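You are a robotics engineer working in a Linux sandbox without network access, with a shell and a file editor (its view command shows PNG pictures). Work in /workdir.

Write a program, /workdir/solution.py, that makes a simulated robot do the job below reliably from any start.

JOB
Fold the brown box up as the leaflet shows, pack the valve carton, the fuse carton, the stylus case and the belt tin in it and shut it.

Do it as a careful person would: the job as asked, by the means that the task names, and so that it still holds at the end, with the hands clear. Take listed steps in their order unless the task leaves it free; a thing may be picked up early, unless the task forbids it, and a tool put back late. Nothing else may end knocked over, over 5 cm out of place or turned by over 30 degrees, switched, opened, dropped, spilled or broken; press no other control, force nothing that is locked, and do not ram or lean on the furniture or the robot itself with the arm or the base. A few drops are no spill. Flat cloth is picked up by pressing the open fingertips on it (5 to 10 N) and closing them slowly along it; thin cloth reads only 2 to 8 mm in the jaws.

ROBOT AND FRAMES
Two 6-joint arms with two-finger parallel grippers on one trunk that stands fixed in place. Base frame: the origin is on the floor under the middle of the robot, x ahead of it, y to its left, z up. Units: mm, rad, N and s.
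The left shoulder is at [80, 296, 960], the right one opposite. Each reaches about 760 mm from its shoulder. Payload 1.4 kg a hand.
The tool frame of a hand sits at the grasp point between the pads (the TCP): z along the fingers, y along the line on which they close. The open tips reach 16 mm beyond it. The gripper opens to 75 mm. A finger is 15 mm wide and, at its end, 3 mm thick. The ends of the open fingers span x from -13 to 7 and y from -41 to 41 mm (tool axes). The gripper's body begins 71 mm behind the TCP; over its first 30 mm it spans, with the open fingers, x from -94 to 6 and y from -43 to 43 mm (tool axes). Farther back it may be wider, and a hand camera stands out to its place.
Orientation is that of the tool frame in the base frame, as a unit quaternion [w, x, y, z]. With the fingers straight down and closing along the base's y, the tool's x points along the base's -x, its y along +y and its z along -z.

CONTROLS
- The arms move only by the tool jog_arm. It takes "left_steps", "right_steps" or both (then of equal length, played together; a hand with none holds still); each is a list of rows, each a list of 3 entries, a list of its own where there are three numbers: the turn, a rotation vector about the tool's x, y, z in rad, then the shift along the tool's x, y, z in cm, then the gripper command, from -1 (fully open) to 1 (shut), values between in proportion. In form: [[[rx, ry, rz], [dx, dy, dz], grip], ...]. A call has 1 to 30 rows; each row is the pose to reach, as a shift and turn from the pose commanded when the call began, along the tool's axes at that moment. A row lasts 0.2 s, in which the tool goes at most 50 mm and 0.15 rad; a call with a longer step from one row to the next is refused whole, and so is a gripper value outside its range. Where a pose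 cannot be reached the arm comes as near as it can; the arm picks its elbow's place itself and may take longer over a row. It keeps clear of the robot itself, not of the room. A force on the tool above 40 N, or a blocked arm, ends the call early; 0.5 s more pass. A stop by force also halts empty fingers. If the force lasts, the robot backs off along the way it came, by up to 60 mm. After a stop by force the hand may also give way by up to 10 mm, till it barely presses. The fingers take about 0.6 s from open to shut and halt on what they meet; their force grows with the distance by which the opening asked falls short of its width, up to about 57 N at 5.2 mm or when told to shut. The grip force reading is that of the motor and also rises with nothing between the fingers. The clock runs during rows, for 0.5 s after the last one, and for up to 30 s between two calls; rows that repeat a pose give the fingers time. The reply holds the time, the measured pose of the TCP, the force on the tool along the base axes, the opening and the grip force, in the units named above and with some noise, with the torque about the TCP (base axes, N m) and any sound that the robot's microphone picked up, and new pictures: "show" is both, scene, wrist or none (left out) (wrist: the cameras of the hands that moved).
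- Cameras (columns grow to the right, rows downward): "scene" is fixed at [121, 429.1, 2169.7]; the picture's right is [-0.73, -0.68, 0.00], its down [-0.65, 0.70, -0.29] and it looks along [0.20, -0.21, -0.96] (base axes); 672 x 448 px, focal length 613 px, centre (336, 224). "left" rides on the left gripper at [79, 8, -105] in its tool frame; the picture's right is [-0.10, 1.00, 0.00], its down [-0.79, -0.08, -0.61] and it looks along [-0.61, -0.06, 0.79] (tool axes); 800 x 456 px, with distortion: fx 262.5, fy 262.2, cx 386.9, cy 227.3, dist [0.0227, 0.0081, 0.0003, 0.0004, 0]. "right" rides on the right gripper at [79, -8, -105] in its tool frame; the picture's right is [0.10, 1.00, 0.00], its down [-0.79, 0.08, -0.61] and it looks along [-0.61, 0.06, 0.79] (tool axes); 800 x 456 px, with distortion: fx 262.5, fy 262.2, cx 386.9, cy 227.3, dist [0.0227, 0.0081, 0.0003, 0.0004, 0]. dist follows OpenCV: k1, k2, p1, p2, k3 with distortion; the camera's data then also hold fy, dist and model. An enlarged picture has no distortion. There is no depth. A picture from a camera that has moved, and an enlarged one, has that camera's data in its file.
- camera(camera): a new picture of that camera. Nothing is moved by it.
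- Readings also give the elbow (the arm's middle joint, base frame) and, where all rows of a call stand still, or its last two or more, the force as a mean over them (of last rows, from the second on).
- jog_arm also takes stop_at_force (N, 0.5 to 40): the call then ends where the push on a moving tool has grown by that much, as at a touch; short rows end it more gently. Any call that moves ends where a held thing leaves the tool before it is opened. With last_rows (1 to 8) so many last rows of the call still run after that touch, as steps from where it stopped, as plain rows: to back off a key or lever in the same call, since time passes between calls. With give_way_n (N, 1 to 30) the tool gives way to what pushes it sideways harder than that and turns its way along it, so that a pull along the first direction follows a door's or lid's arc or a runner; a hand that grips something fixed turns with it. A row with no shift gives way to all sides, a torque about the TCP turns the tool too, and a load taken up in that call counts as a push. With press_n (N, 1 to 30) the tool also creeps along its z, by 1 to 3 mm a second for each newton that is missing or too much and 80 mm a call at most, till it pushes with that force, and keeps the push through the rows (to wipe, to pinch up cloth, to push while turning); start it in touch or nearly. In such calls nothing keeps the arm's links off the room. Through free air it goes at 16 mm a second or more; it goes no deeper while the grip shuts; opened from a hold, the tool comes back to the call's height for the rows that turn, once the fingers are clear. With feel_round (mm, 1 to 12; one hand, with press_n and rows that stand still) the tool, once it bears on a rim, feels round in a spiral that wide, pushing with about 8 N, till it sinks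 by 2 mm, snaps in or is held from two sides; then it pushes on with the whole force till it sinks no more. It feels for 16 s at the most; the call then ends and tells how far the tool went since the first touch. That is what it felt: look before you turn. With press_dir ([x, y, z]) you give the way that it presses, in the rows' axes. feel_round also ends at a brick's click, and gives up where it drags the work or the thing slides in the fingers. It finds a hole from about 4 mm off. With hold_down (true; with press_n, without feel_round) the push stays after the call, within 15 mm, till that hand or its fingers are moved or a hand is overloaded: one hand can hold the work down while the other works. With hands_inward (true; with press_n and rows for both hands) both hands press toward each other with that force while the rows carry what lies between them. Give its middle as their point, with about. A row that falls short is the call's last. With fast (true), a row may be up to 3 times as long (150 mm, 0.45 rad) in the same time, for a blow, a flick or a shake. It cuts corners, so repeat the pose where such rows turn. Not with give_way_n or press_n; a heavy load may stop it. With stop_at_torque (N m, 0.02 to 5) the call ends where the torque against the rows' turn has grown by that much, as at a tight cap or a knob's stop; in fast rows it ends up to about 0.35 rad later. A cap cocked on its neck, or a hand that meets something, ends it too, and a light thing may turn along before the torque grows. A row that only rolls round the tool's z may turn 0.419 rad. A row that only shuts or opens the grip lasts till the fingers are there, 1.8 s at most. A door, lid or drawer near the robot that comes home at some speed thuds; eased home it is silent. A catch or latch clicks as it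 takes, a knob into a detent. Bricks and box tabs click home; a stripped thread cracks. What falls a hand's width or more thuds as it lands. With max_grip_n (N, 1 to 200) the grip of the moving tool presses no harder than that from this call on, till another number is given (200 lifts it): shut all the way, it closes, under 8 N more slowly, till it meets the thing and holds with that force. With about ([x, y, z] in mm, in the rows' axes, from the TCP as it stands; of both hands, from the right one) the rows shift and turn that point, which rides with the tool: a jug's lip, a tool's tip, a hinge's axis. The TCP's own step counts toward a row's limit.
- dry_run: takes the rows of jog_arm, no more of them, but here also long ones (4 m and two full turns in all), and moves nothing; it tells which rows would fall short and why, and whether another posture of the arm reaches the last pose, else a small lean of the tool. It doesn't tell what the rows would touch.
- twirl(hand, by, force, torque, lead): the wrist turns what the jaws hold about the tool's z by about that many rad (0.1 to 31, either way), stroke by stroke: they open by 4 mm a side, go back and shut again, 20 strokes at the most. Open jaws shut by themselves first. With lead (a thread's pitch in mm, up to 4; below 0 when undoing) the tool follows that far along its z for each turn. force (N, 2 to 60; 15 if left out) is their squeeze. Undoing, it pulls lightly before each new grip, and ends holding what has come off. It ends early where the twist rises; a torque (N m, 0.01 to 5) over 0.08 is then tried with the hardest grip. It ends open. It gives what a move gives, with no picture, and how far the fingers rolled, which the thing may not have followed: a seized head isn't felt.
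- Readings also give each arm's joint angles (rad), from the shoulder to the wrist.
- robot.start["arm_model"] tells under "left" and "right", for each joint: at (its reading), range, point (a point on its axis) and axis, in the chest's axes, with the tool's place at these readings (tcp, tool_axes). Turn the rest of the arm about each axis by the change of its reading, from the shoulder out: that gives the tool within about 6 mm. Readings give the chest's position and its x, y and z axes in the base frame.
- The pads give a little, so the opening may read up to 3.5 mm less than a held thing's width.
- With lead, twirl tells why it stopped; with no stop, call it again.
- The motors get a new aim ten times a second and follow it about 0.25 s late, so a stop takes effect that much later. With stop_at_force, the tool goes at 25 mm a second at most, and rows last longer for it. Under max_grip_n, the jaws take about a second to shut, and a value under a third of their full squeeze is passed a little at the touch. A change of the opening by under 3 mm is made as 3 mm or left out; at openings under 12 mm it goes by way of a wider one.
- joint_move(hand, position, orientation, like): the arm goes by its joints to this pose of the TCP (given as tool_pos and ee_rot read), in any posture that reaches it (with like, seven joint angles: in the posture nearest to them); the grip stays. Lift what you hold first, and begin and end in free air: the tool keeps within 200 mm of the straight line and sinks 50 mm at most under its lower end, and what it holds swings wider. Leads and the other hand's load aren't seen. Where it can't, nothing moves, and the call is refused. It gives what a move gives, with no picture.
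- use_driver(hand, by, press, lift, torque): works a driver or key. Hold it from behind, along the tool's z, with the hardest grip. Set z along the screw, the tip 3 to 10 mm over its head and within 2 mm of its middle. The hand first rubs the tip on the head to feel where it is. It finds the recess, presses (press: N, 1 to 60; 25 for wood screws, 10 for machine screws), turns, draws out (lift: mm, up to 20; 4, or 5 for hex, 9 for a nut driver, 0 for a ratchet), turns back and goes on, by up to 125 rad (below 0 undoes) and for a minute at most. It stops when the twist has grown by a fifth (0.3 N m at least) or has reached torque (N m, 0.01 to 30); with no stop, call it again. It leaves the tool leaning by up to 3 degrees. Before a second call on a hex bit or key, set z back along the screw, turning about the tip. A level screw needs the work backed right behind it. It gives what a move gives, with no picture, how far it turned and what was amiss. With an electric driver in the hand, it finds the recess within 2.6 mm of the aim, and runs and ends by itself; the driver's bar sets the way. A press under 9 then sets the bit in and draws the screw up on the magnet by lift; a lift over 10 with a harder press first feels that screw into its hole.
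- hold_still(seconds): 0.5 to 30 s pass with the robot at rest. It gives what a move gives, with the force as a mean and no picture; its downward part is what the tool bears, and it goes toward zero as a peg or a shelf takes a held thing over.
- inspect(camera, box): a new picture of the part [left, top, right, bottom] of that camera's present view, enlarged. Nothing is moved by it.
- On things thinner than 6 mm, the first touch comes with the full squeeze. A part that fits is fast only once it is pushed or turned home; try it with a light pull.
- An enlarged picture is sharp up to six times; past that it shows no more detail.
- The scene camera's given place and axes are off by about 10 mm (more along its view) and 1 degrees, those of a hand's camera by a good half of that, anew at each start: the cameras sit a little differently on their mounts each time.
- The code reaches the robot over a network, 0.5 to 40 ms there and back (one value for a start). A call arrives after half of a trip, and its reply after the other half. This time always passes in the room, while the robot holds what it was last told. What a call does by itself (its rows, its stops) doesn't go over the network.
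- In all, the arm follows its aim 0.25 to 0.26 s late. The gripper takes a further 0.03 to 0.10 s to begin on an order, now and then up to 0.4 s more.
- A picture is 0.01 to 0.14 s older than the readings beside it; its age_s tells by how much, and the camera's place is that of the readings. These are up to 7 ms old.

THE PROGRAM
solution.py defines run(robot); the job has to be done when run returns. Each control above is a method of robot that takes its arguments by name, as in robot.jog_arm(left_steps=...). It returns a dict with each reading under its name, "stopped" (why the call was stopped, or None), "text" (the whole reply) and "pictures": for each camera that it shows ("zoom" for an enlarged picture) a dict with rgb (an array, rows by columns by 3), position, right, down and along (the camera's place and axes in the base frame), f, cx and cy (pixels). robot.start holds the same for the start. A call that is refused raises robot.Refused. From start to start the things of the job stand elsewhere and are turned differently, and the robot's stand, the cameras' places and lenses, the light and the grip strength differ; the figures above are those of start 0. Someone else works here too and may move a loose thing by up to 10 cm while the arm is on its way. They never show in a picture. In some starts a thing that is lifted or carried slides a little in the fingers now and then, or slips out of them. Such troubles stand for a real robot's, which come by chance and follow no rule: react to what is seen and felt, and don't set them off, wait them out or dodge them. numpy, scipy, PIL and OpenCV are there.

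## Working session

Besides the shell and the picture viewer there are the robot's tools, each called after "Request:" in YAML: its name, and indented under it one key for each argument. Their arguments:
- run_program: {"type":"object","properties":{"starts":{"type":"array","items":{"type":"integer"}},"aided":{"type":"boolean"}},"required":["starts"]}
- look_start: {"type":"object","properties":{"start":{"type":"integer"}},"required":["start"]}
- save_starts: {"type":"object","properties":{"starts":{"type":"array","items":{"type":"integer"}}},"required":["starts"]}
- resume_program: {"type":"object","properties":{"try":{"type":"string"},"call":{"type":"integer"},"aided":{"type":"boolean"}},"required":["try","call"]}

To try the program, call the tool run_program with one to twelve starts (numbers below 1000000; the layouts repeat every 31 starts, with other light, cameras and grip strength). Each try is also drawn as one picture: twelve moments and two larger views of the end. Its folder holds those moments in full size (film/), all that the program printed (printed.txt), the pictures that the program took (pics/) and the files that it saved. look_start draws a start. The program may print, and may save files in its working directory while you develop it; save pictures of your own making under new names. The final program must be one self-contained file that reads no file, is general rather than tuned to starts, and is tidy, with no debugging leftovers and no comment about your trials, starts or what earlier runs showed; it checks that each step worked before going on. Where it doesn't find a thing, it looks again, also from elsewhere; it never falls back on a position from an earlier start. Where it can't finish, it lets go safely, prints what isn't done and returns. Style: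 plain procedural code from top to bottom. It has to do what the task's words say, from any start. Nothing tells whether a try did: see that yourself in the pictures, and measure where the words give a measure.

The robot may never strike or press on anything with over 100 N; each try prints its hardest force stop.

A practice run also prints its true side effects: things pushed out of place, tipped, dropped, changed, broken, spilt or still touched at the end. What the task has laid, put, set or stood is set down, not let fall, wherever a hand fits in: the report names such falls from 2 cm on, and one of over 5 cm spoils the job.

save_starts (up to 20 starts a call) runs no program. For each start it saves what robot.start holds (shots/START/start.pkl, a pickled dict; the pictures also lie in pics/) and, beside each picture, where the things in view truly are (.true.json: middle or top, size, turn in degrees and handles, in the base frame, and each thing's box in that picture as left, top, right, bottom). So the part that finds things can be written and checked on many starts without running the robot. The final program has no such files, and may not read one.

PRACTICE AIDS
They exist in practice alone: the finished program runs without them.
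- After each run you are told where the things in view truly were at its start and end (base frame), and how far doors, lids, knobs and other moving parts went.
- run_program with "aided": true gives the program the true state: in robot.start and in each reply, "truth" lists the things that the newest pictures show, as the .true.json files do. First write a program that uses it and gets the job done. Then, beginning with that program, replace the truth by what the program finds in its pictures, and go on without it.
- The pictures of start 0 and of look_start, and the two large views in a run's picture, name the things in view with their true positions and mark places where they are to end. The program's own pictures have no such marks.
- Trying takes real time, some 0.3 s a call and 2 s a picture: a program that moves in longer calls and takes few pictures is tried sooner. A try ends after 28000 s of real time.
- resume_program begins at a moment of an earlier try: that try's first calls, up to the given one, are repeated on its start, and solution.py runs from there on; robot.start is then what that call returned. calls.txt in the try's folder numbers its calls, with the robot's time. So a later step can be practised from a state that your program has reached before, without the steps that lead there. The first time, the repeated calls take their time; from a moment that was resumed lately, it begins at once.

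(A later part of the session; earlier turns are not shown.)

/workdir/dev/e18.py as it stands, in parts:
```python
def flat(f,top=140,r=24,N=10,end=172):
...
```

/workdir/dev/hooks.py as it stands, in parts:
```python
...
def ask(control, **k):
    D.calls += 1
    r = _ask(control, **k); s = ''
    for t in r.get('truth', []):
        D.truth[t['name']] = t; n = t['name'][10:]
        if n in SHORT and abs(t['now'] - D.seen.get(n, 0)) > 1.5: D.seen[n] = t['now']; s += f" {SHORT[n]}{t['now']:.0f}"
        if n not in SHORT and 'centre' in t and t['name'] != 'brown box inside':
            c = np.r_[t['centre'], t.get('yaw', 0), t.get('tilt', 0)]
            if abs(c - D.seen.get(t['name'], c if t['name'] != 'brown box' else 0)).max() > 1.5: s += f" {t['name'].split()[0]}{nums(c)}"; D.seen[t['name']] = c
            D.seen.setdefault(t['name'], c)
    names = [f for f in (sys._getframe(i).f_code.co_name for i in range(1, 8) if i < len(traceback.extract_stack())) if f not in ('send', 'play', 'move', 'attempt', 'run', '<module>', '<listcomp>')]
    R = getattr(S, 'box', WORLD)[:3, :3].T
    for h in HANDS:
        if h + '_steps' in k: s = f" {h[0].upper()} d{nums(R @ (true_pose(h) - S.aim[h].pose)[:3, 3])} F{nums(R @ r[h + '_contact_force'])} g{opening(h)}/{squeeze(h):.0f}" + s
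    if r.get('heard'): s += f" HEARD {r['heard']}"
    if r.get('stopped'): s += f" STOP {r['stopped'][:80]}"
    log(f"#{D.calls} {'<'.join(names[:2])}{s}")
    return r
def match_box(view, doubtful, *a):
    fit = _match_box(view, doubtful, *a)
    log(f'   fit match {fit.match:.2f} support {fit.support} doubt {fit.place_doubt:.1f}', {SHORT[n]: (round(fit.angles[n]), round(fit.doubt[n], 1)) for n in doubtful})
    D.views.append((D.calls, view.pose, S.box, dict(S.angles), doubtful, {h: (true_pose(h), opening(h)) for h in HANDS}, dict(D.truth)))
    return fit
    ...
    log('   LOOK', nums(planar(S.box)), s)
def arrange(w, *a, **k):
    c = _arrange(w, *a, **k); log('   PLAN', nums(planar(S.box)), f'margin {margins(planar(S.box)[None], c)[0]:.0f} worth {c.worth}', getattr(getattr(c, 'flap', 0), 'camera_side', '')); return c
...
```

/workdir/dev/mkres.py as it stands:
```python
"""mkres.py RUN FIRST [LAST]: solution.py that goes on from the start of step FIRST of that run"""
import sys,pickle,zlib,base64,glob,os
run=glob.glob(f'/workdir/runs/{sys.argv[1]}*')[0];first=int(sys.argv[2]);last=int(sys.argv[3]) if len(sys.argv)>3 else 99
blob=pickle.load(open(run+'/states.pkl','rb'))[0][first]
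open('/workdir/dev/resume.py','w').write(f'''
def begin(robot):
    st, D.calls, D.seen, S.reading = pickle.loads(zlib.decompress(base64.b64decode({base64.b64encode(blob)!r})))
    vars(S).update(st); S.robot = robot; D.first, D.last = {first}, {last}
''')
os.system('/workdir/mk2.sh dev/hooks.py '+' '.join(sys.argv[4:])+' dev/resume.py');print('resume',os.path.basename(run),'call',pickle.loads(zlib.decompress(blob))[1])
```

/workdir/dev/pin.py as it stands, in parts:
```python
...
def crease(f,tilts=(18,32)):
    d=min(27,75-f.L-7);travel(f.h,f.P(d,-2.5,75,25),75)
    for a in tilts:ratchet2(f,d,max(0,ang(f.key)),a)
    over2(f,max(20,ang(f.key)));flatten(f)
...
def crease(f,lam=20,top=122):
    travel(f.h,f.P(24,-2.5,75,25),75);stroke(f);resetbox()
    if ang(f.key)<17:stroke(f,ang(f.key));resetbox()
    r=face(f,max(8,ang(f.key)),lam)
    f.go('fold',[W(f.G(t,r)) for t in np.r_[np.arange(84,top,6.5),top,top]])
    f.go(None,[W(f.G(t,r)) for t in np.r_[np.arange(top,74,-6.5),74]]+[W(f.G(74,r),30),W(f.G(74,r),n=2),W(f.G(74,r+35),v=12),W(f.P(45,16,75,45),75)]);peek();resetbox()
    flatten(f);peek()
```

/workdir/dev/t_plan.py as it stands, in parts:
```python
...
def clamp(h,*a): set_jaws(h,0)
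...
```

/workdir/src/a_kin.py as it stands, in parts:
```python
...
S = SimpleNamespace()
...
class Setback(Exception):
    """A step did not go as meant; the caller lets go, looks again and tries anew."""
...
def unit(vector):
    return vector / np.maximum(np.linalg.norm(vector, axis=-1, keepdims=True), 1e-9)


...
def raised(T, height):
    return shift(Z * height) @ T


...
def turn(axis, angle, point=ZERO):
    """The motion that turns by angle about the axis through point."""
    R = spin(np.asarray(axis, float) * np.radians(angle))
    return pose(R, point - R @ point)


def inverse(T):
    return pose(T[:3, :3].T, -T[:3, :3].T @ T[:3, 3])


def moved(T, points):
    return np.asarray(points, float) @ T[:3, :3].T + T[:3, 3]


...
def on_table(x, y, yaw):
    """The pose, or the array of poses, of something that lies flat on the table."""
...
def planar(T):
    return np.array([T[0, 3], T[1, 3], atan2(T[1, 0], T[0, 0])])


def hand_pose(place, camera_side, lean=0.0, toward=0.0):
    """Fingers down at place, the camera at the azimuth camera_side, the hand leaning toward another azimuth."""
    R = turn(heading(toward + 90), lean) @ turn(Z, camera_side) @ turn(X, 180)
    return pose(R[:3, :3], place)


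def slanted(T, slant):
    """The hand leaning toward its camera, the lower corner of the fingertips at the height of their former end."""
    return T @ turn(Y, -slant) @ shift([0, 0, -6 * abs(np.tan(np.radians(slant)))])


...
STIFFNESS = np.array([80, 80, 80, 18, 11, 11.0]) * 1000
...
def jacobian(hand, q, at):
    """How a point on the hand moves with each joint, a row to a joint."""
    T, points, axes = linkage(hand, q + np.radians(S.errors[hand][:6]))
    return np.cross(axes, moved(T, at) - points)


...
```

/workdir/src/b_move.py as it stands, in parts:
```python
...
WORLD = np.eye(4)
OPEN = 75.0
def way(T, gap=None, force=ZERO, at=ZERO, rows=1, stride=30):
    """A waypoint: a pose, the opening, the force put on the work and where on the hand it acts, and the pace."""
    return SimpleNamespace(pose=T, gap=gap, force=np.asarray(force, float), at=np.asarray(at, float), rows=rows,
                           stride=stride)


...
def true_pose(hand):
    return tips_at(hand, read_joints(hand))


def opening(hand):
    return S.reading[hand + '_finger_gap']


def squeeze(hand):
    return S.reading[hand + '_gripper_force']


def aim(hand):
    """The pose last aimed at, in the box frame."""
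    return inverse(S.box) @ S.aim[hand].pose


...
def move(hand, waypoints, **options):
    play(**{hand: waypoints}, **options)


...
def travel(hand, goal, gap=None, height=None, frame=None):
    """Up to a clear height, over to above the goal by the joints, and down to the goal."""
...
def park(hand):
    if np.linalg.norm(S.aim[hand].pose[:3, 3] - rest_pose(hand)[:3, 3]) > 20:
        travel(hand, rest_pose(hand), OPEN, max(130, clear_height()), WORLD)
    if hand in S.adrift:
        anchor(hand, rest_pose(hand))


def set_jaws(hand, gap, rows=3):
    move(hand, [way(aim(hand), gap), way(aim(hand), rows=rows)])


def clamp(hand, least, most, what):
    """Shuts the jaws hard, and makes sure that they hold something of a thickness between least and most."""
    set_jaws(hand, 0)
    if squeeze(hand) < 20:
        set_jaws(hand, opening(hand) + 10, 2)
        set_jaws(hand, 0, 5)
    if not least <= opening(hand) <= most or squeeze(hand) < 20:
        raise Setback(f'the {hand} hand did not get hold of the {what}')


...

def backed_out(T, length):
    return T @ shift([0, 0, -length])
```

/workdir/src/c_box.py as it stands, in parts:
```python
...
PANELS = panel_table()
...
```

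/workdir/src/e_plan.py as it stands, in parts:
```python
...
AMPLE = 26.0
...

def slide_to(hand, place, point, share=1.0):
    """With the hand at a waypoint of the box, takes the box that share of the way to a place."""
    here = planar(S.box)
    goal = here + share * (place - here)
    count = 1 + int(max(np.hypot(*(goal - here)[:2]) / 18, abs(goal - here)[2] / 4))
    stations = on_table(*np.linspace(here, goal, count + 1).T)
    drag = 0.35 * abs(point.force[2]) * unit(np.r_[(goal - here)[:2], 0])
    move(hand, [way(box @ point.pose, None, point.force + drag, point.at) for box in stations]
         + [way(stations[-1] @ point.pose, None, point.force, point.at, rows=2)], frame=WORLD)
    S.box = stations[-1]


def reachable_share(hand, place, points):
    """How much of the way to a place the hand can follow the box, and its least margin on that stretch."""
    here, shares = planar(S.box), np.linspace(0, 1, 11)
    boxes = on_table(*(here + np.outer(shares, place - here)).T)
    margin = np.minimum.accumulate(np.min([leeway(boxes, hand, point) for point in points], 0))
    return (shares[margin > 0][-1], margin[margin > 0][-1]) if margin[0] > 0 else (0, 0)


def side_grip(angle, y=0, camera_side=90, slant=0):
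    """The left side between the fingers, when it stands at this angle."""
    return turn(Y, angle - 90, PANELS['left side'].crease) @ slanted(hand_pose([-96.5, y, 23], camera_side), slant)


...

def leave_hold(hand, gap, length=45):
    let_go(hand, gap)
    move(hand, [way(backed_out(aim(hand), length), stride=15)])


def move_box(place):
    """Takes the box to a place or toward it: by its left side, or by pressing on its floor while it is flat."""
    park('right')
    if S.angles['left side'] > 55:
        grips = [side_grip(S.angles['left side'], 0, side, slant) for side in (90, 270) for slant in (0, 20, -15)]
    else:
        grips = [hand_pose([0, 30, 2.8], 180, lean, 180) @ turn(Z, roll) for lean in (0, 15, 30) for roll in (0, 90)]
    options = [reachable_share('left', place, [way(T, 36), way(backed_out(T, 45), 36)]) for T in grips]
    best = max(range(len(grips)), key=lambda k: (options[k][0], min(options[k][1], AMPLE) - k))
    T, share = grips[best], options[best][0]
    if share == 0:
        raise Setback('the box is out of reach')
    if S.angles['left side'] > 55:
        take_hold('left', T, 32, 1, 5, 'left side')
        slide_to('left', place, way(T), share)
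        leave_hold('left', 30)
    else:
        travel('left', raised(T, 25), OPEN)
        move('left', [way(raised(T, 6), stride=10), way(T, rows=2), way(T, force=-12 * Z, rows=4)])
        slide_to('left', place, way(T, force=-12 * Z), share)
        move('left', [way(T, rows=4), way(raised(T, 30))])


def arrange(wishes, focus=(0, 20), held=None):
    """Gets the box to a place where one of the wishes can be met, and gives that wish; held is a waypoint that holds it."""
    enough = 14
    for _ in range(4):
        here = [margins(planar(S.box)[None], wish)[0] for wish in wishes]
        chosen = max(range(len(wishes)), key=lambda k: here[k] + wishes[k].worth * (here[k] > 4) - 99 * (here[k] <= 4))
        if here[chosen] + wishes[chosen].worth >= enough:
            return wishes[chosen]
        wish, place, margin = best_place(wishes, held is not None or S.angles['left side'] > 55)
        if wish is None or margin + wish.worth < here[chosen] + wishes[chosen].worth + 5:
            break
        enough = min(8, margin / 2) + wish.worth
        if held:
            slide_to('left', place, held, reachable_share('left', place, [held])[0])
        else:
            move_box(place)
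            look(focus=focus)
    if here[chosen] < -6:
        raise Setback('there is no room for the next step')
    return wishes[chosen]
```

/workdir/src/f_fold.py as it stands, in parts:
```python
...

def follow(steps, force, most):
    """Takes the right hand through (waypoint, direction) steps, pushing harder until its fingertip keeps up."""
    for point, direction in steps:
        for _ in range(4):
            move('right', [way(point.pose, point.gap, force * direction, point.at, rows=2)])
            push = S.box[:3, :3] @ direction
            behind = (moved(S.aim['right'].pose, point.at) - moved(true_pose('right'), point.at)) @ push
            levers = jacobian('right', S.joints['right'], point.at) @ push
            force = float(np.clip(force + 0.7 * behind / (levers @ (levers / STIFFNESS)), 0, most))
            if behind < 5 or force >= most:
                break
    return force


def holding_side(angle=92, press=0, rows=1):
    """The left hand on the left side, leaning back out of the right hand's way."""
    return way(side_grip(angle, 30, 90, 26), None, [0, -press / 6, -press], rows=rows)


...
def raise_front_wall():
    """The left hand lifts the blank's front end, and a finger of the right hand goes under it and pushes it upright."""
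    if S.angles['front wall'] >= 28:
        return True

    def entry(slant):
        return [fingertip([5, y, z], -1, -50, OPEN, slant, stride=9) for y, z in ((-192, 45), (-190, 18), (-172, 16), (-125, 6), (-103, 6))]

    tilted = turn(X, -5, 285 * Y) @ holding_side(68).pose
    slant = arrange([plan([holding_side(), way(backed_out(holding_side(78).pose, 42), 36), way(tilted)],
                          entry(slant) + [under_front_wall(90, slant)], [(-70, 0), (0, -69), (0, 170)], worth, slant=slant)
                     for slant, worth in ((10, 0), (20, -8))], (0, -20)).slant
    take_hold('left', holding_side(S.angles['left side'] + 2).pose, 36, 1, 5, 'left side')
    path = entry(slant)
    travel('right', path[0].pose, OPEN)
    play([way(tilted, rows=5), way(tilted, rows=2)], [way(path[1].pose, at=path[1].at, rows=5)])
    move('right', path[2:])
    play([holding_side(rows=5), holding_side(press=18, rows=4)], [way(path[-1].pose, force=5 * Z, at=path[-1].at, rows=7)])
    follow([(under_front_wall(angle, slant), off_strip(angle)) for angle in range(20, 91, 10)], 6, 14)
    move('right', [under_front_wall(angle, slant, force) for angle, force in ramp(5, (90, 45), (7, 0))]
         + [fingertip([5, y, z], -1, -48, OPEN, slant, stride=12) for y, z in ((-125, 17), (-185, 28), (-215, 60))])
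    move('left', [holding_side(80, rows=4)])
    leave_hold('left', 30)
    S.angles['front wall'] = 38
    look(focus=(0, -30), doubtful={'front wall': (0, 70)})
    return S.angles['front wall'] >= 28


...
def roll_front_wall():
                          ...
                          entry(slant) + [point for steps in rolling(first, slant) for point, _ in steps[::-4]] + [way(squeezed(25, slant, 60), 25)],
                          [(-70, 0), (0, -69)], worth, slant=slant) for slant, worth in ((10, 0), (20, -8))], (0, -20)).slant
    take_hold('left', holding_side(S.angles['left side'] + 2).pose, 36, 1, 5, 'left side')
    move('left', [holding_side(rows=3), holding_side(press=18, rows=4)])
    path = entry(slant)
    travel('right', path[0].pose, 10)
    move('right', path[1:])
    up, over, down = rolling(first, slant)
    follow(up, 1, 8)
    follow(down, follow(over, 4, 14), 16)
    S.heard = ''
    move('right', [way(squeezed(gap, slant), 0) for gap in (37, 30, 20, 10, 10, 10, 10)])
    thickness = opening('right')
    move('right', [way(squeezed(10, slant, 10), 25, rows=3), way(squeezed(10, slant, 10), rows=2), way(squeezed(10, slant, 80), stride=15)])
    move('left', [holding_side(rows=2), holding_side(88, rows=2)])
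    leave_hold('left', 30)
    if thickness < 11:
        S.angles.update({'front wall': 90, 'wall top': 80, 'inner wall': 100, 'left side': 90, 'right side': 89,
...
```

```bash
cd /workdir && python3 - <<'E'
import re
def sub(f,a,b,n=1):
    s=open(f).read(); assert s.count(a)>=1,(f,a); open(f,'w').write(s.replace(a,b) if n==0 else s.replace(a,b,n))
sub('src/b_move.py','''    """Shuts the jaws hard, and makes sure that they hold something of a thickness between least and most."""
    set_jaws(hand, 0)
    if squeeze(hand) < 20:
        set_jaws(hand, opening(hand) + 10, 2)
        set_jaws(hand, 0, 5)
    if not least <= opening(hand) <= most or squeeze(hand) < 20:
        raise''','''    """Shuts the jaws, and makes sure that they hold something of a thickness between least and most."""
    set_jaws(hand, 0)
    if not least <= opening(hand) <= most:
        raise''')
sub('src/b_move.py','''def backed_out(T, length):''','''def follow(hand, steps, force, most):
    """Takes a hand through (waypoint, direction) steps, pushing harder that way until its fingertip keeps up."""
    for point, direction in steps:
        for _ in range(4):
            move(hand, [way(point.pose, point.gap, point.force + force * direction, point.at, rows=2)])
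            push = S.box[:3, :3] @ direction
            behind = (moved(S.aim[hand].pose, point.at) - moved(true_pose(hand), point.at)) @ push
            levers = jacobian(hand, S.joints[hand], point.at) @ push
            force = float(np.clip(force + 0.7 * behind / (levers @ (levers / STIFFNESS)), 0, most))
            if behind < 5 or force >= most:
                break
    return force


def backed_out(T, length):''')
s=open('src/f_fold.py').read()
a=s.index('def follow(steps');b=s.index('def holding_side')
s=s[:a]+s[b:]
s=s.replace("follow([(under","follow('right', [(under").replace("follow(up, 1, 8)","follow('right', up, 1, 8)").replace("follow(down, follow(over, 4, 14), 16)","follow('right', down, follow('right', over, 4, 14), 16)")
s=s.replace("side_grip(angle, 30, 90, 26)","side_grip('left side', angle, 30, 90, 26)")
open('src/f_fold.py','w').write(s)
s=open('src/e_plan.py').read()
a=s.index('def slide_to(');b=s.index('def reachable_share')
s=s[:a]+'''def stations_to(place, share, stride):
    """The box's poses on that share of the way to a place."""
    here = planar(S.box)
    goal = here + share * (place - here)
    count = 1 + int(max(np.hypot(*(goal - here)[:2]) / stride, abs(goal - here)[2] / (stride / 4.5)))
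    return on_table(*np.linspace(here, goal, count + 1).T)


def slide_to(place, T, share):
    """With the left hand holding the box at T, takes the box that share of the way to a place."""
    stations = stations_to(place, share, 18)
    move('left', [way(box @ T) for box in [*stations, stations[-1]]], frame=WORLD)
    S.box = stations[-1]


def drag_to(place, T, share):
    """With the left hand's fingertips pressed on the flat box at T, drags it that share of the way to a place."""
    stations = inverse(S.box) @ stations_to(place, share, 30)
    travel('left', raised(T, 25), OPEN)
    move('left', [way(raised(T, 6), stride=10), way(T, rows=2), way(T, force=-8 * Z, rows=4)])
    follow('left', [(way(box @ T, force=-8 * Z), unit(stations[-1][:3, 3])) for box in stations[1:]], 4, 10)
    move('left', [way(stations[-1] @ T, rows=4), way(raised(stations[-1] @ T, 30))])
    S.box = S.box @ stations[-1]


'''+s[b:]
a=s.index('def side_grip(');b=s.index('def leave_hold')
s=s[:a]+'''def side_grip(name, angle, y=0, camera_side=90, slant=0):
    """A side between the fingers, when it stands at this angle."""
    side = PANELS[name]
    return turn(side.axis, angle - 90, side.crease) @ slanted(hand_pose([side.crease[0], y, 23], camera_side), slant)


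def take_hold(hand, T, gap, least, most, what):
    travel(hand, backed_out(T, 42), gap)
    move(hand, [way(T, stride=12), way(T)])
    clamp(hand, least, most, what)
    if squeeze(hand) < 20:
        set_jaws(hand, opening(hand) + 10, 2)
        clamp(hand, least, most, what)


'''+s[b:]
a=s.index('def move_box(');b=s.index('def arrange')
s=s[:a]+'''def move_box(place):
    """Takes the box to a place or toward it: by a side, or by pressing on its floor while it is flat."""
    park('right')
    sides = [name for name in ('left side', 'right side') if S.angles[name] > 55]
    grips = [side_grip(name, S.angles[name], 0, side, slant) for slant in (0, 20, -15) for name in sides for side in (90, 270)]
    grips = grips or [hand_pose([0, 30, 2.8], 180, lean, 180) @ turn(Z, roll) for lean in (0, 15, 30) for roll in (0, 90)]
    options = [reachable_share('left', place, [way(T, 36), way(backed_out(T, 45), 36)]) for T in grips]
    best = max(range(len(grips)), key=lambda k: (options[k][0], min(options[k][1], AMPLE) - k))
    T, share = grips[best], options[best][0]
    if share == 0:
        raise Setback('the box is out of reach')
    if sides:
        take_hold('left', T, 32, 1, 5, 'side of the box')
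        slide_to(place, T, share)
        leave_hold('left', 30)
    else:
        drag_to(place, T, share)


'''+s[b:]
s=s.replace("slide_to('left', place, held, reachable_share('left', place, [held])[0])","slide_to(place, held.pose, reachable_share('left', place, [held])[0])")
open('src/e_plan.py','w').write(s)
sub('dev/hooks.py',"('send', 'play'","('ask', 'send', 'play'")
sub('dev/hooks.py',"round(fit.doubt[n], 1))","round(float(fit.doubt[n]), 1))")
E
cat dev/t_plan.py; python3 dev/mkres.py 072 3
```

```text
"""runs all steps on an ideal kinematic robot over the rough maps: places, margins, reach errors"""
exec(open('/workdir/dev/lib.py').read())
import time
L=pickle.load(open('/workdir/dev/layouts.pkl','rb'));verbose=len(sys.argv)==2;out=[];rowsn=[0,0]
def ask(control,**k):
    rowsn[0]+=1
    for h in HANDS:
        if h+'_steps' in k: rowsn[1]+=len(k[h+'_steps']);G[h]=(1-k[h+'_steps'][-1][2])*37.5
    S.heard+='click'*('press_wall_top' in [f.function for f in __import__('inspect').stack(0)[:6]]);return {'stopped':None}
G={h:75 for h in HANDS};opening=lambda h:G[h];squeeze=lambda h:50;read_joints=lambda h:S.joints[h]
def clamp(h,*a): set_jaws(h,0)
def look(hand='left',focus=(0,20),doubtful=None):
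    park(OTHER[hand])
    for roll,extra in ((0,0),(65,20),(-65,20),(0,90)):
        T=viewpoint(hand,moved(S.box,[*focus,0]),roll,height=max(160,clear_height()+10)+extra)
        if T is not None:break
        out.append(f'[noview{roll}]')
    travel(hand,T,OPEN,frame=WORLD)
_arr=arrange
def arrange(w,*a,**k):
    b=S.box;c=_arr(w,*a,**k);m=margins(planar(S.box)[None],c)[0]
    if verbose: print('   ',sys._getframe(1).f_code.co_name,planar(S.box),f'{m:.0f}','moved' if b is not S.box else '',{k:v for k,v in vars(c).items() if k in('slant','lean','worth')},getattr(c,'flap',None) and (c.flap.name,c.flap.camera_side%360))
    out.append(f"{m:.0f}{'*' if b is not S.box else ''}{'v' if c.worth else ''}");return c
def attempt(what,step,*a):
    if step is survey:return True
    out.append('|')
    try: ok=step(*a)
    except Setback as e: out.append(f'<{what}: {e}>');return False
    return ok
def begin(n):
    vars(S).update(L[n]);S.errors={h:np.zeros(15) for h in HANDS};S.angles=dict(FLAT);S.heard='';S.adrift=set();S.carrying=None
    S.aim={h:way(rest_pose(h),75) for h in HANDS};S.command={h:rest_pose(h) for h in HANDS};S.joints={h:joints_for(h,rest_pose(h))[0] for h in HANDS};S.lag={h:np.zeros(6) for h in HANDS}
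get_clear=lambda:None
try: exec(open('/workdir/dev/t_plan_more.py').read())
except FileNotFoundError: pass
for n in map(int,sys.argv[1:] or range(31)):
    out.clear();rowsn[:]=0,0;t=time.time();run(n);print(n,' '.join(out).replace(' | ','|'),rowsn if verbose else '',f'{time.time()-t:.0f}s')
resume 072_start2 call 178
```

Request:
resume_program:
  try: "072_start2"
  call: 178
  aided: true

```text
start 2: the program ran to its end; ended at 1152 s after 381 calls; force stops 0; side effects: none; picture: runs/073_start2/film.png
truly, at the start (base frame, mm): brown box middle [432.0, 160.0, 741.0], turned 8.0 degrees; valve carton middle [302.0, -117.0, 762.0], turned -84.0 degrees; brown box inside top [432.0, 162.0, 743.0], turned 8.0 degrees; fuse carton middle [371.0, -142.0, 762.0], turned -99.0 degrees; stylus case middle [442.0, -107.0, 760.0], turned -78.0 degrees; belt tin middle [516.0, -137.0, 759.0], turned -90.0 degrees; brown box left side middle [313.0, 143.0, 741.0], turned to 0.0 degrees (shut 90.0, open 0.0); brown box left front ear middle [327.0, 49.0, 741.0], turned to -0.0 degrees (shut 90.0, open 0.0); brown box left back ear middle [300.0, 235.0, 741.0], turned to 0.0 degrees (shut 90.0, open 0.0); brown box front wall middle [446.0, 68.0, 741.0], turned to -0.0 degrees (shut 90.0, open 0.0); brown box wall top middle [449.0, 40.0, 741.0], turned to -0.0 degrees (shut 90.0, open 0.0); brown box back wall middle [419.0, 252.0, 741.0], turned to -0.0 degrees (shut 90.0, open 0.0); brown box inner wall middle [453.0, 14.0, 741.0], turned to -0.0 degrees (shut 90.0, open 0.0); brown box left lid wing middle [298.0, 327.0, 741.0], turned to 0.0 degrees (shut 90.0, open 0.0); putty tin middle [520.0, -375.0, 757.0], turned -100.0 degrees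; brown box lid middle [407.0, 339.0, 741.0], turned to -0.0 degrees (shut 90.0, open 0.0)
truly, at the end (base frame, mm): brown box middle [379.0, 194.0, 742.0], turned -8.0 degrees; valve carton middle [302.0, -117.0, 762.0], turned -84.0 degrees; brown box inside top [379.0, 196.0, 743.0], turned -8.0 degrees; fuse carton middle [371.0, -142.0, 762.0], turned -99.0 degrees; stylus case middle [442.0, -107.0, 760.0], turned -78.0 degrees; belt tin middle [516.0, -137.0, 759.0], turned -90.0 degrees; brown box left back ear middle [314.0, 275.0, 771.0], turned to 77.6 degrees (shut 90.0, open 0.0); brown box left lid wing middle [296.0, 392.0, 742.0], turned to 0.8 degrees (shut 90.0, open 0.0); brown box left side middle [279.0, 208.0, 765.0], turned to 77.7 degrees (shut 90.0, open 0.0); brown box lid middle [404.0, 374.0, 742.0], turned to 0.0 degrees (shut 90.0, open 0.0); brown box back wall middle [392.0, 286.0, 742.0], turned to -0.0 degrees (shut 90.0, open 0.0); brown box lid flap middle [416.0, 456.0, 741.0], turned to 0.0 degrees (shut 90.0, open 0.0); brown box left front ear middle [296.0, 134.0, 771.0], turned to 78.7 degrees (shut 90.0, open 0.0); brown box right back ear middle [473.0, 253.0, 775.0], turned to 77.2 degrees (shut 90.0, open 0.0); putty tin middle [520.0, -375.0, 757.0], turned -100.0 degrees; brown box right lid wing middle [514.0, 361.0, 742.0], turned to 0.5 degrees (shut 90.0, open 0.0)
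truly, parts that move: brown box left side turns from 90 (shut) to 0 (open) degrees: 0 at the start, 0 to 137.2 on the way, 77.7 at the end; brown box left front ear turns from 90 (shut) to 0 (open) degrees: -0 at the start, -2.9 to 139.9 on the way, 78.7 at the end; brown box left back ear turns from 90 (shut) to 0 (open) degrees: 0 at the start, -2.9 to 139.5 on the way, 77.6 at the end; brown box front wall turns from 90 (shut) to 0 (open) degrees: -0 at the start, -5 to 90.9 on the way, 12.8 at the end; brown box wall top turns from 90 (shut) to 0 (open) degrees: -0 at the start, -0.1 to 78.2 on the way, 38.9 at the end; brown box back wall turns from 90 (shut) to 0 (open) degrees: -0 at the start, -0.5 to 2.1 on the way, -0 at the end; brown box inner wall turns from 90 (shut) to 0 (open) degrees: -0 at the start, -0 to 110.6 on the way, 56.5 at the end; brown box left lid wing turns from 90 (shut) to 0 (open) degrees: 0 at the start, 0 to 1.1 on the way, 0.8 at the end
Not done: roll the front wall over the ears; lock the tabs; fold the left wing; fold the right wing; fold the lid's flap; raise the back wall.
3:59 4:57 5:259 FAILED real 992s cpu 49s
```

```bash
cd /workdir; cat runs/073_start2/printed.txt; cat runs/073_start2/log.txt | cut -c1-170 | grep -v "travel<look\|travel<park\|snapshot" | head -150
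```

```text
Not done: roll the front wall over the ears; lock the tabs; fold the left wing; fold the right wing; fold the lid's flap; raise the back wall.
3:59 4:57 5:259 FAILED real 992s cpu 49s
== 3 fold the ears in
#179 travel<take_hold L d[-1 -1 -1] F[-1 -0 1] g32.6/0
#180 take_hold<move_box L d[-1 -1 -1] F[1 -1 1] g32.6/0
#181 set_jaws<clamp L d[-2 -1 -2] F[-1 0 0] g2.2/50 brown[329 352 742 -10 0]
#182 slide_to<move_box L d[-2 0 0] F[-5 -0 1] g2.2/50 brown[403 305 743 -10 0]
#183 set_jaws<let_go L d[-1 -0 0] F[1 -0 0] g30.0/0
#184 leave_hold<move_box L d[-1 -0 -0] F[-1 -1 -1] g30.0/0
   fit match 0.87 support 171 doubt 0.4 {}
   LOOK [406 307 -10] err [3 0 0]
   PLAN [406 307 -10] margin 26 worth 0 
#187 travel<fold_ears L d[1 -0 0] F[1 1 1] g74.7/0
#188 travel<fold_ears R d[-2 -0 -1] F[-1 -0 1] g0.0/39
#189 fold_ears R d[-1 1 -2] F[-2 -5 13] g0.0/38
#190 travel<take_hold L d[-2 0 -1] F[1 -0 1] g35.9/0
#191 take_hold<fold_ear L d[-2 1 -2] F[-1 -0 1] g35.9/0
#192 set_jaws<clamp L d[0 1 -2] F[-0 -1 0] g2.2/50 LF-0 LS84
#193 fold_ear<fold_ears L d[-3 -5 -1] F[-0 -2 -1] g2.2/50 LF140 IW2 FW-5
#194 fold_ear<fold_ears L d[-3 -1 -1] F[0 1 0] g2.2/50 LF81 FW-3
#195 fold_ear<fold_ears L d[-2 -4 -1] F[1 -2 -2] g2.2/50 LF140
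#196 fold_ear<fold_ears L d[-3 -1 -2] F[3 1 -1] g2.2/50 LF81
#197 fold_ear<fold_ears L d[-2 -4 -1] F[1 -2 -1] g2.2/50 LF140
#198 fold_ear<fold_ears L d[-3 -1 -2] F[-1 -0 -1] g2.2/50 LF81
#199 set_jaws<let_go L d[-3 -1 -2] F[-0 -0 -0] g30.0/0 LF79 IW1 LS78
#200 leave_hold<fold_ear L d[0 0 0] F[1 -1 -2] g30.0/0
#201 travel<take_hold L d[-1 -1 -1] F[0 -1 -0] g36.3/0
#202 take_hold<fold_ear L d[1 -1 4] F[-1 -1 2] g36.3/0
#203 set_jaws<clamp L d[1 -2 2] F[-1 -0 2] g2.2/50 FW-1 RS84
#204 fold_ear<fold_ears L d[0 -3 2] F[3 -1 1] g2.2/50 RF140
#205 fold_ear<fold_ears L d[1 -2 1] F[7 0 0] g2.2/51 RF80
#206 fold_ear<fold_ears L d[-0 -3 2] F[-1 -2 2] g2.2/50 RF140
#207 fold_ear<fold_ears L d[0 -1 1] F[-3 -0 1] g2.2/50 RF80
#208 fold_ear<fold_ears L d[-0 -2 2] F[2 -1 3] g2.2/50 RF140
#209 fold_ear<fold_ears L d[0 -1 1] F[-1 0 1] g2.2/51 RF80
#210 set_jaws<let_go L d[-0 -1 -0] F[-0 -1 -0] g30.0/0 RF78 RS77
#211 leave_hold<fold_ear L d[-1 0 0] F[-1 0 -2] g30.0/0
#212 travel<take_hold L d[-1 1 -1] F[1 -1 1] g37.0/0
#213 take_hold<fold_ear L d[-1 1 -1] F[-0 -0 1] g37.0/0
#214 set_jaws<clamp L d[-1 1 -3] F[-1 -0 -0] g2.2/50 RB0 RS84
#215 fold_ear<fold_ears L d[-2 -2 -2] F[-1 -1 0] g2.2/50 RB139
#216 fold_ear<fold_ears L d[-1 -1 -2] F[10 3 -1] g2.2/49 RB80
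#217 fold_ear<fold_ears L d[-1 -1 -2] F[9 1 -1] g2.2/50 RB139
#218 fold_ear<fold_ears L d[-2 -1 -2] F[3 1 -0] g2.2/50 RB80
#219 fold_ear<fold_ears L d[-2 -1 -2] F[2 -1 -0] g2.2/50 RB139
#220 fold_ear<fold_ears L d[-3 -1 -2] F[-5 -2 2] g2.2/50 RB80
#221 set_jaws<let_go L d[-2 -1 -3] F[2 1 -1] g30.0/0 RB78 RS78
#222 leave_hold<fold_ear L d[0 -0 0] F[-3 -1 -2] g30.0/0
#223 travel<take_hold L d[-0 -1 -2] F[-3 -3 2] g36.3/0
#224 take_hold<fold_ear L d[-1 -1 -2] F[1 1 1] g36.3/0
#225 set_jaws<clamp L d[-1 -2 -2] F[-1 -1 1] g2.2/50 LB-0 LS84
#226 fold_ear<fold_ears L d[-0 -1 -1] F[0 0 1] g2.2/50 LB140
#227 fold_ear<fold_ears L d[-2 -1 -2] F[-5 -3 0] g2.2/50 LB80
#228 fold_ear<fold_ears L d[-0 -1 -1] F[0 -0 0] g2.2/50 LB140 FW-3
#229 fold_ear<fold_ears L d[-1 -1 -1] F[0 1 1] g2.2/50 LB80
#230 fold_ear<fold_ears L d[-0 -0 -1] F[2 -1 -0] g2.2/50 LB139
#231 fold_ear<fold_ears L d[-1 0 -2] F[3 0 -1] g2.2/50 brown[403 307 742 -10 0] LB80
#232 set_jaws<let_go L d[-1 -0 -2] F[0 0 -0] g30.0/0 LB78 LS78
#233 leave_hold<fold_ear L d[0 0 1] F[-0 -0 -1] g30.0/0
#234 fold_ears R d[-0 1 2] F[2 3 -2] g0.0/39
   fit match 0.92 support 178 doubt 0.3 {'LF': (79, 0.8), 'RF': (79, 0.8), 'RB': (77, 1.0), 'LB': (79, 1.0)}
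   LOOK [406 307 -10] err [2 -2 -0]
== 4 raise the front wall
#238 travel<take_hold L d[-2 -0 -2] F[-1 1 1] g32.6/0
#239 take_hold<move_box L d[-3 -1 -2] F[-0 1 0] g32.6/0
#240 set_jaws<clamp L d[-2 -1 -2] F[0 -0 2] g2.2/50 brown[401 307 742 -10 0] FW-0
#241 slide_to<move_box L d[-0 1 -1] F[-1 0 1] g2.2/50 brown[440 212 742 -10 0]
#242 set_jaws<let_go L d[0 1 -1] F[-0 0 2] g30.0/0
#243 leave_hold<move_box L d[0 1 1] F[-0 -0 -2] g30.0/0
   fit match 0.83 support 139 doubt 0.4 {}
   LOOK [442 211 -10] err [2 -3 0]
#246 travel<take_hold L d[-1 0 -2] F[-0 0 1] g32.2/0
#247 take_hold<move_box L d[-4 2 -3] F[-0 -1 0] g32.2/0
#248 set_jaws<clamp L d[-1 1 -3] F[0 1 0] g2.2/51 brown[438 212 741 -10 0]
#249 slide_to<move_box L d[-1 2 -2] F[-2 2 -0] g2.2/50
#250 set_jaws<let_go L d[-1 1 -2] F[-1 2 1] g30.0/0
#251 leave_hold<move_box L d[0 0 0] F[1 0 -4] g30.0/0
   fit match 0.78 support 132 doubt 0.4 {}
   LOOK [440 211 -9] err [2 -1 1]
#254 travel<take_hold L d[-2 1 -2] F[1 -1 1] g31.8/0
#255 take_hold<move_box L d[-2 2 -2] F[0 0 1] g31.8/0
#256 set_jaws<clamp L d[-0 1 -2] F[0 0 1] g2.2/50
#257 slide_to<move_box L d[1 1 -1] F[-2 2 1] g2.2/50 brown[439 209 742 -9 0]
#258 set_jaws<let_go L d[1 0 -1] F[-0 1 0] g30.0/0
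#259 leave_hold<move_box L d[0 -0 1] F[1 1 -2] g30.0/0
   fit match 0.78 support 131 doubt 0.4 {}
   LOOK [441 210 -9] err [2 -1 -0]
#262 travel<take_hold L d[-2 1 -2] F[0 0 2] g31.8/0
#263 take_hold<move_box L d[-2 1 -2] F[0 0 1] g31.8/0
#264 set_jaws<clamp L d[-2 1 -2] F[-1 0 1] g2.2/50 brown[436 210 742 -9 0]
#265 slide_to<move_box L d[-2 2 -2] F[-2 1 2] g2.2/50
#266 set_jaws<let_go L d[-2 2 -2] F[-0 0 0] g30.0/0
#267 leave_hold<move_box L d[0 0 1] F[0 -0 -2] g30.0/0
   fit match 0.80 support 134 doubt 0.4 {}
   LOOK [439 211 -9] err [2 -1 1]
   PLAN [439 211 -9] margin 5 worth 0 
#270 travel<take_hold L d[-2 -1 -2] F[0 -0 0] g36.3/0
#271 take_hold<raise_front_wall L d[-1 -0 -2] F[-1 1 2] g36.3/0
#272 set_jaws<clamp L d[-0 0 -2] F[1 1 2] g2.2/50 LS80
#273 travel<raise_front_wall R d[-2 0 -2] F[-0 1 2] g74.7/0
#274 raise_front_wall R d[-3 -1 -2] F[-1 -2 0] g74.7/0 L d[-2 1 -2] F[1 -1 -1] g2.2/50 brown[434 212 762 -9 5] LS66
#275 raise_front_wall R d[1 -4 -4] F[-2 -3 2] g74.7/1 brown[434 214 766 -9 5] FW3 WT2 LS68
#276 raise_front_wall R d[6 1 3] F[2 -1 -4] g75.1/1 L d[-0 -4 -3] F[-5 0 15] g2.2/50 brown[440 206 744 -9 2] FW16 WT10 LS90 IW8 BW2
#277 follow<raise_front_wall R d[4 0 4] F[0 -2 -6] g75.1/2 FW22 IW7
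#278 follow<raise_front_wall R d[5 -0 1] F[2 -2 -6] g75.1/1 WT8 FW26 IW5 LF81
#279 follow<raise_front_wall R d[3 5 9] F[5 3 -7] g75.1/1 brown[440 207 747 -9 3] WT1 FW40 LS92 IW1 LF88
#280 follow<raise_front_wall R d[3 1 5] F[2 -4 -4] g75.1/1 FW42
#281 follow<raise_front_wall R d[3 -3 1] F[-5 -9 -1] g75.1/2 FW44
#282 follow<raise_front_wall R d[4 -6 -2] F[-0 -7 -0] g75.1/1
#283 follow<raise_front_wall R d[4 -5 -1] F[-1 -8 -1] g75.1/2 FW46
#284 follow<raise_front_wall R d[4 -4 -1] F[1 -5 -2] g75.1/1
#285 follow<raise_front_wall R d[5 -6 -1] F[-0 -7 -1] g75.1/1 brown[441 209 746 -8 2] FW54
#286 follow<raise_front_wall R d[5 -2 2] F[-0 -7 -1] g75.1/1 FW64 RF81 RS76
#287 follow<raise_front_wall R d[4 1 3] F[-4 -12 2] g75.1/1 FW81 RF87
#288 raise_front_wall R d[-1 -1 -1] F[4 5 -3] g74.7/0 brown[440 208 743 -8 1] FW38 RF78
#289 raise_front_wall L d[-0 0 -1] F[3 0 -2] g2.2/49 brown[435 209 742 -10 0] LS80 LF79 BW0
#290 set_jaws<let_go L d[-0 0 -1] F[2 -0 -2] g30.0/0 LS78
#291 leave_hold<raise_front_wall L d[0 -0 1] F[-2 -0 -4] g30.0/0
   fit match 0.76 support 123 doubt 0.4 {'FW': (35, 1.7)}
   LOOK [437 208 -10] err [1 -3 0]
== 5 roll the front wall over the ears
#295 travel<take_hold L d[-2 1 -2] F[-3 -2 1] g32.6/0
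#296 take_hold<move_box L d[-2 1 -2] F[-0 1 1] g32.6/0
#297 set_jaws<clamp L d[-2 0 -3] F[-1 0 1] g2.2/50 brown[432 209 742 -10 0]
#298 slide_to<move_box L d[-1 1 -1] F[2 -0 0] g2.2/50 brown[391 162 742 -10 0]
#299 set_jaws<let_go L d[-1 1 -1] F[1 0 -0] g30.0/0
#300 leave_hold<move_box L d[0 1 1] F[1 2 -2] g30.0/0
   fit match 0.88 support 136 doubt 0.4 {}
   LOOK [392 161 -10] err [0 -3 0]
   PLAN [392 161 -10] margin 12 worth 0 
#303 travel<take_hold L d[-3 -0 -4] F[-5 -1 -0] g35.9/0
#304 take_hold<roll_front_wall L d[-3 -0 -1] F[0 2 1] g35.9/0
#305 set_jaws<clamp L d[-2 0 -2] F[0 1 0] g2.2/50 brown[388 162 742 -9 0] LS80
#306 roll_front_wall L d[-1 -0 -4] F[2 -0 14] g2.2/50 brown[390 160 741 -10 0] LS92 LF88 FW36
#307 travel<roll_front_wall R d[-3 -1 -1] F[0 -0 2] g10.0/0
#308 roll_front_wall R d[1 1 1] F[-1 -1 1] g10.0/0
#309 follow<roll_front_wall R d[1 3 4] F[-1 0 -6] g17.0/0 FW46
#310 follow<roll_front_wall R d[-0 -0 -1] F[0 0 -3] g22.9/0 FW51
#311 follow<roll_front_wall R d[-0 -2 -2] F[-0 -1 -1] g30.0/0 FW60
#312 follow<roll_front_wall R d[-0 -3 -2] F[-1 -2 -2] g36.3/0 FW69 RF82 RS73
#313 follow<roll_front_wall R d[0 -3 -2] F[-4 -4 -0] g42.9/0 WT4 FW80 RF86
#314 follow<roll_front_wall R d[-0 -1 -1] F[-0 -3 -1] g49.6/0 IW4 FW90 RF91 LF90
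#315 follow<roll_front_wall R d[-1 -1 -1] F[-1 -5 1] g49.6/0 IW7 WT9
#316 follow<roll_front_wall R d[-3 -6 -5] F[-4 -8 2] g49.6/0 WT12 IW10 RF93
#317 follow<roll_front_wall R d[-3 -7 -3] F[1 -5 5] g49.6/0 WT20 IW12 RF96 LF95
#318 follow<roll_front_wall R d[-3 -5 -4] F[-1 -5 5] g49.6/0 WT36 RF101 LF97
#319 follow<roll_front_wall R d[-2 -5 -4] F[-2 -5 6] g49.6/0 WT48 RF104 RS76
#320 follow<roll_front_wall R d[-2 -6 -2] F[-2 -5 6] g49.6/0 WT55 RF106 RS78
#321 follow<roll_front_wall R d[-2 -7 1] F[-4 -9 8] g49.6/0 WT62 RF108 RS81
#322 follow<roll_front_wall R d[-2 -8 5] F[-4 -7 9] g49.6/0 WT65 IW14 LF93
#323 follow<roll_front_wall R d[-2 -8 9] F[-2 -6 10] g49.6/0 WT68 IW15 LF90 RS84
#324 follow<roll_front_wall R d[-2 -8 8] F[-1 -4 12] g49.6/0 WT70
```

```bash
cd /workdir && cat runs/073_start2/log.txt | cut -c1-150 | grep -v "travel<look\|travel<park\|snapshot" | sed -n 151,262p
```

```text
#325 follow<roll_front_wall R d[-2 -8 5] F[2 -2 11] g49.6/0 WT71 IW24 RF106 RS87
#326 follow<roll_front_wall R d[-1 -5 -3] F[-1 -1 7] g50.0/1 IW51 RF93
#327 follow<roll_front_wall R d[1 -4 -2] F[-0 -0 8] g50.0/1 WT73 IW56
#328 follow<roll_front_wall R d[1 -3 -5] F[-2 -0 7] g50.0/2 IW66
#329 follow<roll_front_wall R d[-0 -6 -12] F[-3 -2 3] g43.7/2 FW88 IW72 WT78 RF89
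#330 follow<roll_front_wall R d[-2 -3 -11] F[-4 -10 4] g37.0/0 IW69
#331 follow<roll_front_wall R d[1 0 -4] F[-6 -9 3] g37.0/1 IW64 WT76
#332 follow<roll_front_wall R d[-1 1 -3] F[-4 -6 3] g37.4/1 IW66
#333 follow<roll_front_wall R d[0 1 -2] F[-2 -2 3] g37.4/1
#334 follow<roll_front_wall R d[1 1 -2] F[-5 -8 4] g37.4/2
#335 follow<roll_front_wall R d[0 2 1] F[1 3 3] g37.4/2
#336 roll_front_wall R d[1 -0 1] F[3 4 -0] g8.9/50 FW90 IW111 WT70
#337 roll_front_wall R d[0 0 1] F[-5 -7 -2] g24.4/0 IW58 WT43 FW52 RF78 RS78
#338 roll_front_wall L d[-1 -1 -1] F[3 1 -1] g2.2/50 brown[389 161 743 -10 1] LS87 LF85
#339 set_jaws<let_go L d[-1 -0 -1] F[-1 0 0] g30.0/0 LS78 LF79
#340 leave_hold<roll_front_wall L d[1 0 1] F[-0 -1 -1] g30.0/0
   fit match 0.89 support 85 doubt 0.5 {'FW': (41, 2.9)}
   LOOK [391 161 -10] err [2 -2 0] LS90/78 LF94/79 RF92/78 IW97/58 FW41/52 WT80/43
#344 travel<take_hold L d[-1 1 -2] F[1 -0 0] g32.2/0
#345 take_hold<move_box L d[-2 1 -1] F[0 1 0] g32.2/0
#346 set_jaws<clamp L d[-2 2 -2] F[-1 1 1] g2.2/51 brown[387 161 742 -10 0] LS90 LF87 FW50
#347 slide_to<move_box L d[0 1 0] F[0 -1 -0] g2.2/50 brown[379 194 743 -10 1]
#348 set_jaws<let_go L d[0 1 -0] F[-1 -0 -0] g30.0/0 LS78 LF79
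#349 leave_hold<move_box L d[2 2 1] F[-1 -0 -1] g30.0/0
   fit match 0.75 support 77 doubt 0.5 {}
   LOOK [382 194 -10] err [2 -1 -0] LS88/78 LF92/79 RF94/78 IW96/58 FW42/50 WT80/43
   PLAN [382 194 -10] margin 20 worth -8 
#352 travel<take_hold L d[-1 0 -2] F[-0 -0 2] g36.3/0
#353 take_hold<roll_front_wall L d[-1 1 -2] F[2 2 -0] g36.3/0
#354 set_jaws<clamp L d[0 1 -2] F[1 1 2] g2.2/50 brown[380 194 741 -10 0] LS90 LF87
#355 roll_front_wall L d[-0 0 -3] F[2 4 14] g2.2/50 LS92 LF88
#356 travel<roll_front_wall R d[-2 -1 -1] F[-1 -1 2] g10.0/0
#357 roll_front_wall R d[0 -1 -2] F[0 -2 2] g10.0/0
#358 follow<roll_front_wall R d[2 4 7] F[2 2 -1] g17.0/0 FW52
#359 follow<roll_front_wall R d[0 2 3] F[0 -0 -2] g22.9/0
#360 follow<roll_front_wall R d[0 1 2] F[1 1 -4] g30.0/0
#361 follow<roll_front_wall R d[1 2 3] F[-1 -2 1] g36.3/0
#362 follow<roll_front_wall R d[0 0 1] F[-2 -4 2] g43.3/0
#363 follow<roll_front_wall R d[1 1 1] F[-0 -1 0] g50.3/0
#364 follow<roll_front_wall R d[-4 10 5] F[-2 -2 0] g50.3/0
#365 follow<roll_front_wall R d[-2 2 1] F[-1 -2 1] g50.3/0
#366 follow<roll_front_wall R d[-1 -0 0] F[-1 -2 1] g50.3/0
#367 follow<roll_front_wall R d[-1 -2 3] F[-1 -4 2] g50.3/0 FW54
#368 follow<roll_front_wall R d[-2 -4 5] F[-3 -7 5] g50.3/1
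#369 follow<roll_front_wall R d[-2 -4 5] F[-0 -2 8] g50.3/0
#370 follow<roll_front_wall R d[-2 -4 4] F[1 -3 9] g50.3/0 IW55 WT46
#371 follow<roll_front_wall R d[-2 -9 4] F[-1 -6 11] g50.3/0 WT50 FW49
#372 follow<roll_front_wall R d[-3 -20 -7] F[-1 -6 8] g50.7/1 IW60 WT54 FW31 RF72 RS81
#373 follow<roll_front_wall R d[-3 -36 -31] F[1 -3 2] g50.3/0 IW63 FW-0 WT47 LF79 RS78
#374 follow<roll_front_wall R d[-3 -35 -23] F[-2 -6 0] g50.7/1 FW4
#375 follow<roll_front_wall R d[-2 -32 -15] F[-1 -7 1] g50.3/1 FW6 WT49
#376 follow<roll_front_wall R d[-2 -31 -13] F[-1 -7 2] g50.7/2 FW4
#377 follow<roll_front_wall R d[-2 -30 -11] F[-0 -3 3] g50.7/2 FW1 WT51
#378 follow<roll_front_wall R d[-2 -27 -7] F[1 -1 3] g50.7/1
#379 follow<roll_front_wall R d[-2 -31 -9] F[-1 -7 2] g44.0/2 IW65 FW3 WT54
#380 follow<roll_front_wall R d[-2 -34 -9] F[-1 -6 1] g37.0/2 IW67 FW5 WT57
#381 follow<roll_front_wall R d[-1 -30 0] F[-2 -8 3] g37.0/2 IW79 WT63 RF79
#382 follow<roll_front_wall R d[-1 -28 -0] F[1 -2 4] g37.0/2 IW92 FW-0 WT68 LF84 RF84
#383 follow<roll_front_wall R d[-1 -27 4] F[0 -2 6] g37.0/2 IW96 WT71 LF86 RF86
#384 follow<roll_front_wall R d[-1 -26 6] F[0 -4 6] g37.0/2 IW102 WT75
#385 follow<roll_front_wall R d[-0 -22 8] F[-1 -2 5] g37.0/1 IW106 WT78 LF88 RF78
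#386 follow<roll_front_wall R d[1 -20 7] F[-2 -7 7] g37.0/1
#387 follow<roll_front_wall R d[1 -20 7] F[-1 -4 9] g37.0/1
#388 follow<roll_front_wall R d[1 -20 7] F[2 1 8] g37.0/2
#389 roll_front_wall R d[3 3 2] F[5 10 -2] g0.0/39 FW13 IW61 WT44 RS62
#390 roll_front_wall R d[1 -1 -1] F[-1 -0 -1] g25.2/0
#391 roll_front_wall L d[-1 1 -1] F[-0 -0 -1] g2.2/50 LS87 LF79
#392 set_jaws<let_go L d[-1 1 -1] F[0 -0 -1] g30.0/0 LS78
#393 leave_hold<roll_front_wall L d[1 2 0] F[-0 -1 -1] g30.0/0
   fit match 0.61 support 62 doubt 0.6 {'FW': (49, 2.4)}
   LOOK [381 193 -10] err [2 -2 0] LS89/78 LF89/79 RS89/62 RF94/78 IW100/61 FW49/13 WT80/44
   PLAN [381 193 -10] margin 20 worth -8 
#397 travel<take_hold L d[-2 1 -2] F[-0 -0 -0] g36.3/0
#398 take_hold<roll_front_wall L d[-2 1 -2] F[0 0 0] g36.3/0
#399 set_jaws<clamp L d[-2 1 -2] F[1 0 1] g2.2/50 LS91 FW8
#400 roll_front_wall L d[1 0 -3] F[-0 3 14] g2.2/50 brown[383 193 741 -9 0]
#401 travel<roll_front_wall R d[-3 -1 -2] F[1 1 0] g10.4/0
#402 roll_front_wall R d[3 -18 -8] F[-3 -13 8] g10.7/2 brown[382 199 741 -7 0] WT64 IW75 FW-0
#403 follow<roll_front_wall R d[-0 5 8] F[0 3 -2] g16.6/0 IW61 WT44 FW2
#404 follow<roll_front_wall R d[1 2 2] F[0 -1 -1] g23.7/0
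#405 follow<roll_front_wall R d[0 1 1] F[0 -0 -2] g29.6/0
#406 follow<roll_front_wall R d[0 1 0] F[-2 -3 3] g37.0/0
#407 follow<roll_front_wall R d[0 1 1] F[-0 -2 -2] g42.9/0
#408 follow<roll_front_wall R d[0 0 0] F[-2 -4 1] g50.0/0
#409 follow<roll_front_wall R d[-5 9 4] F[-1 -2 0] g50.0/0
#410 follow<roll_front_wall R d[-2 2 1] F[-0 -1 0] g50.0/0
#411 follow<roll_front_wall R d[-0 0 0] F[-2 -4 -0] g50.0/0
#412 follow<roll_front_wall R d[-1 0 -0] F[-2 -2 2] g50.0/0
#413 follow<roll_front_wall R d[-1 0 0] F[-3 -7 -0] g50.0/0
#414 follow<roll_front_wall R d[0 -0 0] F[-2 -1 2] g50.0/0
#415 follow<roll_front_wall R d[-1 -1 -0] F[-2 -7 0] g50.0/0
#416 follow<roll_front_wall R d[-1 -0 -0] F[-1 -3 2] g50.0/0
#417 follow<roll_front_wall R d[-0 0 1] F[-1 -4 0] g50.0/0
#418 follow<roll_front_wall R d[-1 -1 -1] F[1 2 0] g50.0/0
#419 follow<roll_front_wall R d[0 -0 -2] F[1 -0 1] g50.0/0 IW58 WT40
#420 follow<roll_front_wall R d[1 1 -0] F[0 2 0] g50.0/0 FW0 IW56
#421 follow<roll_front_wall R d[-0 0 1] F[2 2 -0] g43.7/0
#422 follow<roll_front_wall R d[-1 -1 -0] F[-2 -5 0] g36.6/0
#423 follow<roll_front_wall R d[-0 -0 1] F[1 0 -0] g36.6/0
#424 follow<roll_front_wall R d[-1 -1 -2] F[0 1 2] g36.6/0
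#425 follow<roll_front_wall R d[-1 -1 -1] F[0 -0 1] g36.6/0
#426 follow<roll_front_wall R d[-1 -2 2] F[0 1 3] g36.6/1
#427 follow<roll_front_wall R d[-1 -2 5] F[1 3 4] g36.6/1
#428 roll_front_wall R d[0 4 1] F[-0 2 0] g0.0/38
#429 roll_front_wall R d[0 -0 0] F[-1 -1 -1] g25.2/0
#430 roll_front_wall L d[-1 1 -1] F[-1 -3 -0] g2.2/50 brown[379 193 742 -10 0] LS87 FW13
#431 set_jaws<let_go L d[-0 1 -1] F[0 -1 -1] g30.0/0 LS78
#432 leave_hold<roll_front_wall L d[1 1 -0] F[-0 -1 -2] g30.0/0
   fit match 0.60 support 59 doubt 0.5 {'FW': (46, 2.6)}
   LOOK [382 193 -10] err [3 -2 0] LS88/78 LF90/79 RS89/62 RF90/78 IW99/56 FW46/13 WT80/40
   PLAN [382 193 -10] margin 21 worth -8 
#436 travel<take_hold L d[-2 1 -4] F[-4 -3 0] g35.5/0
```

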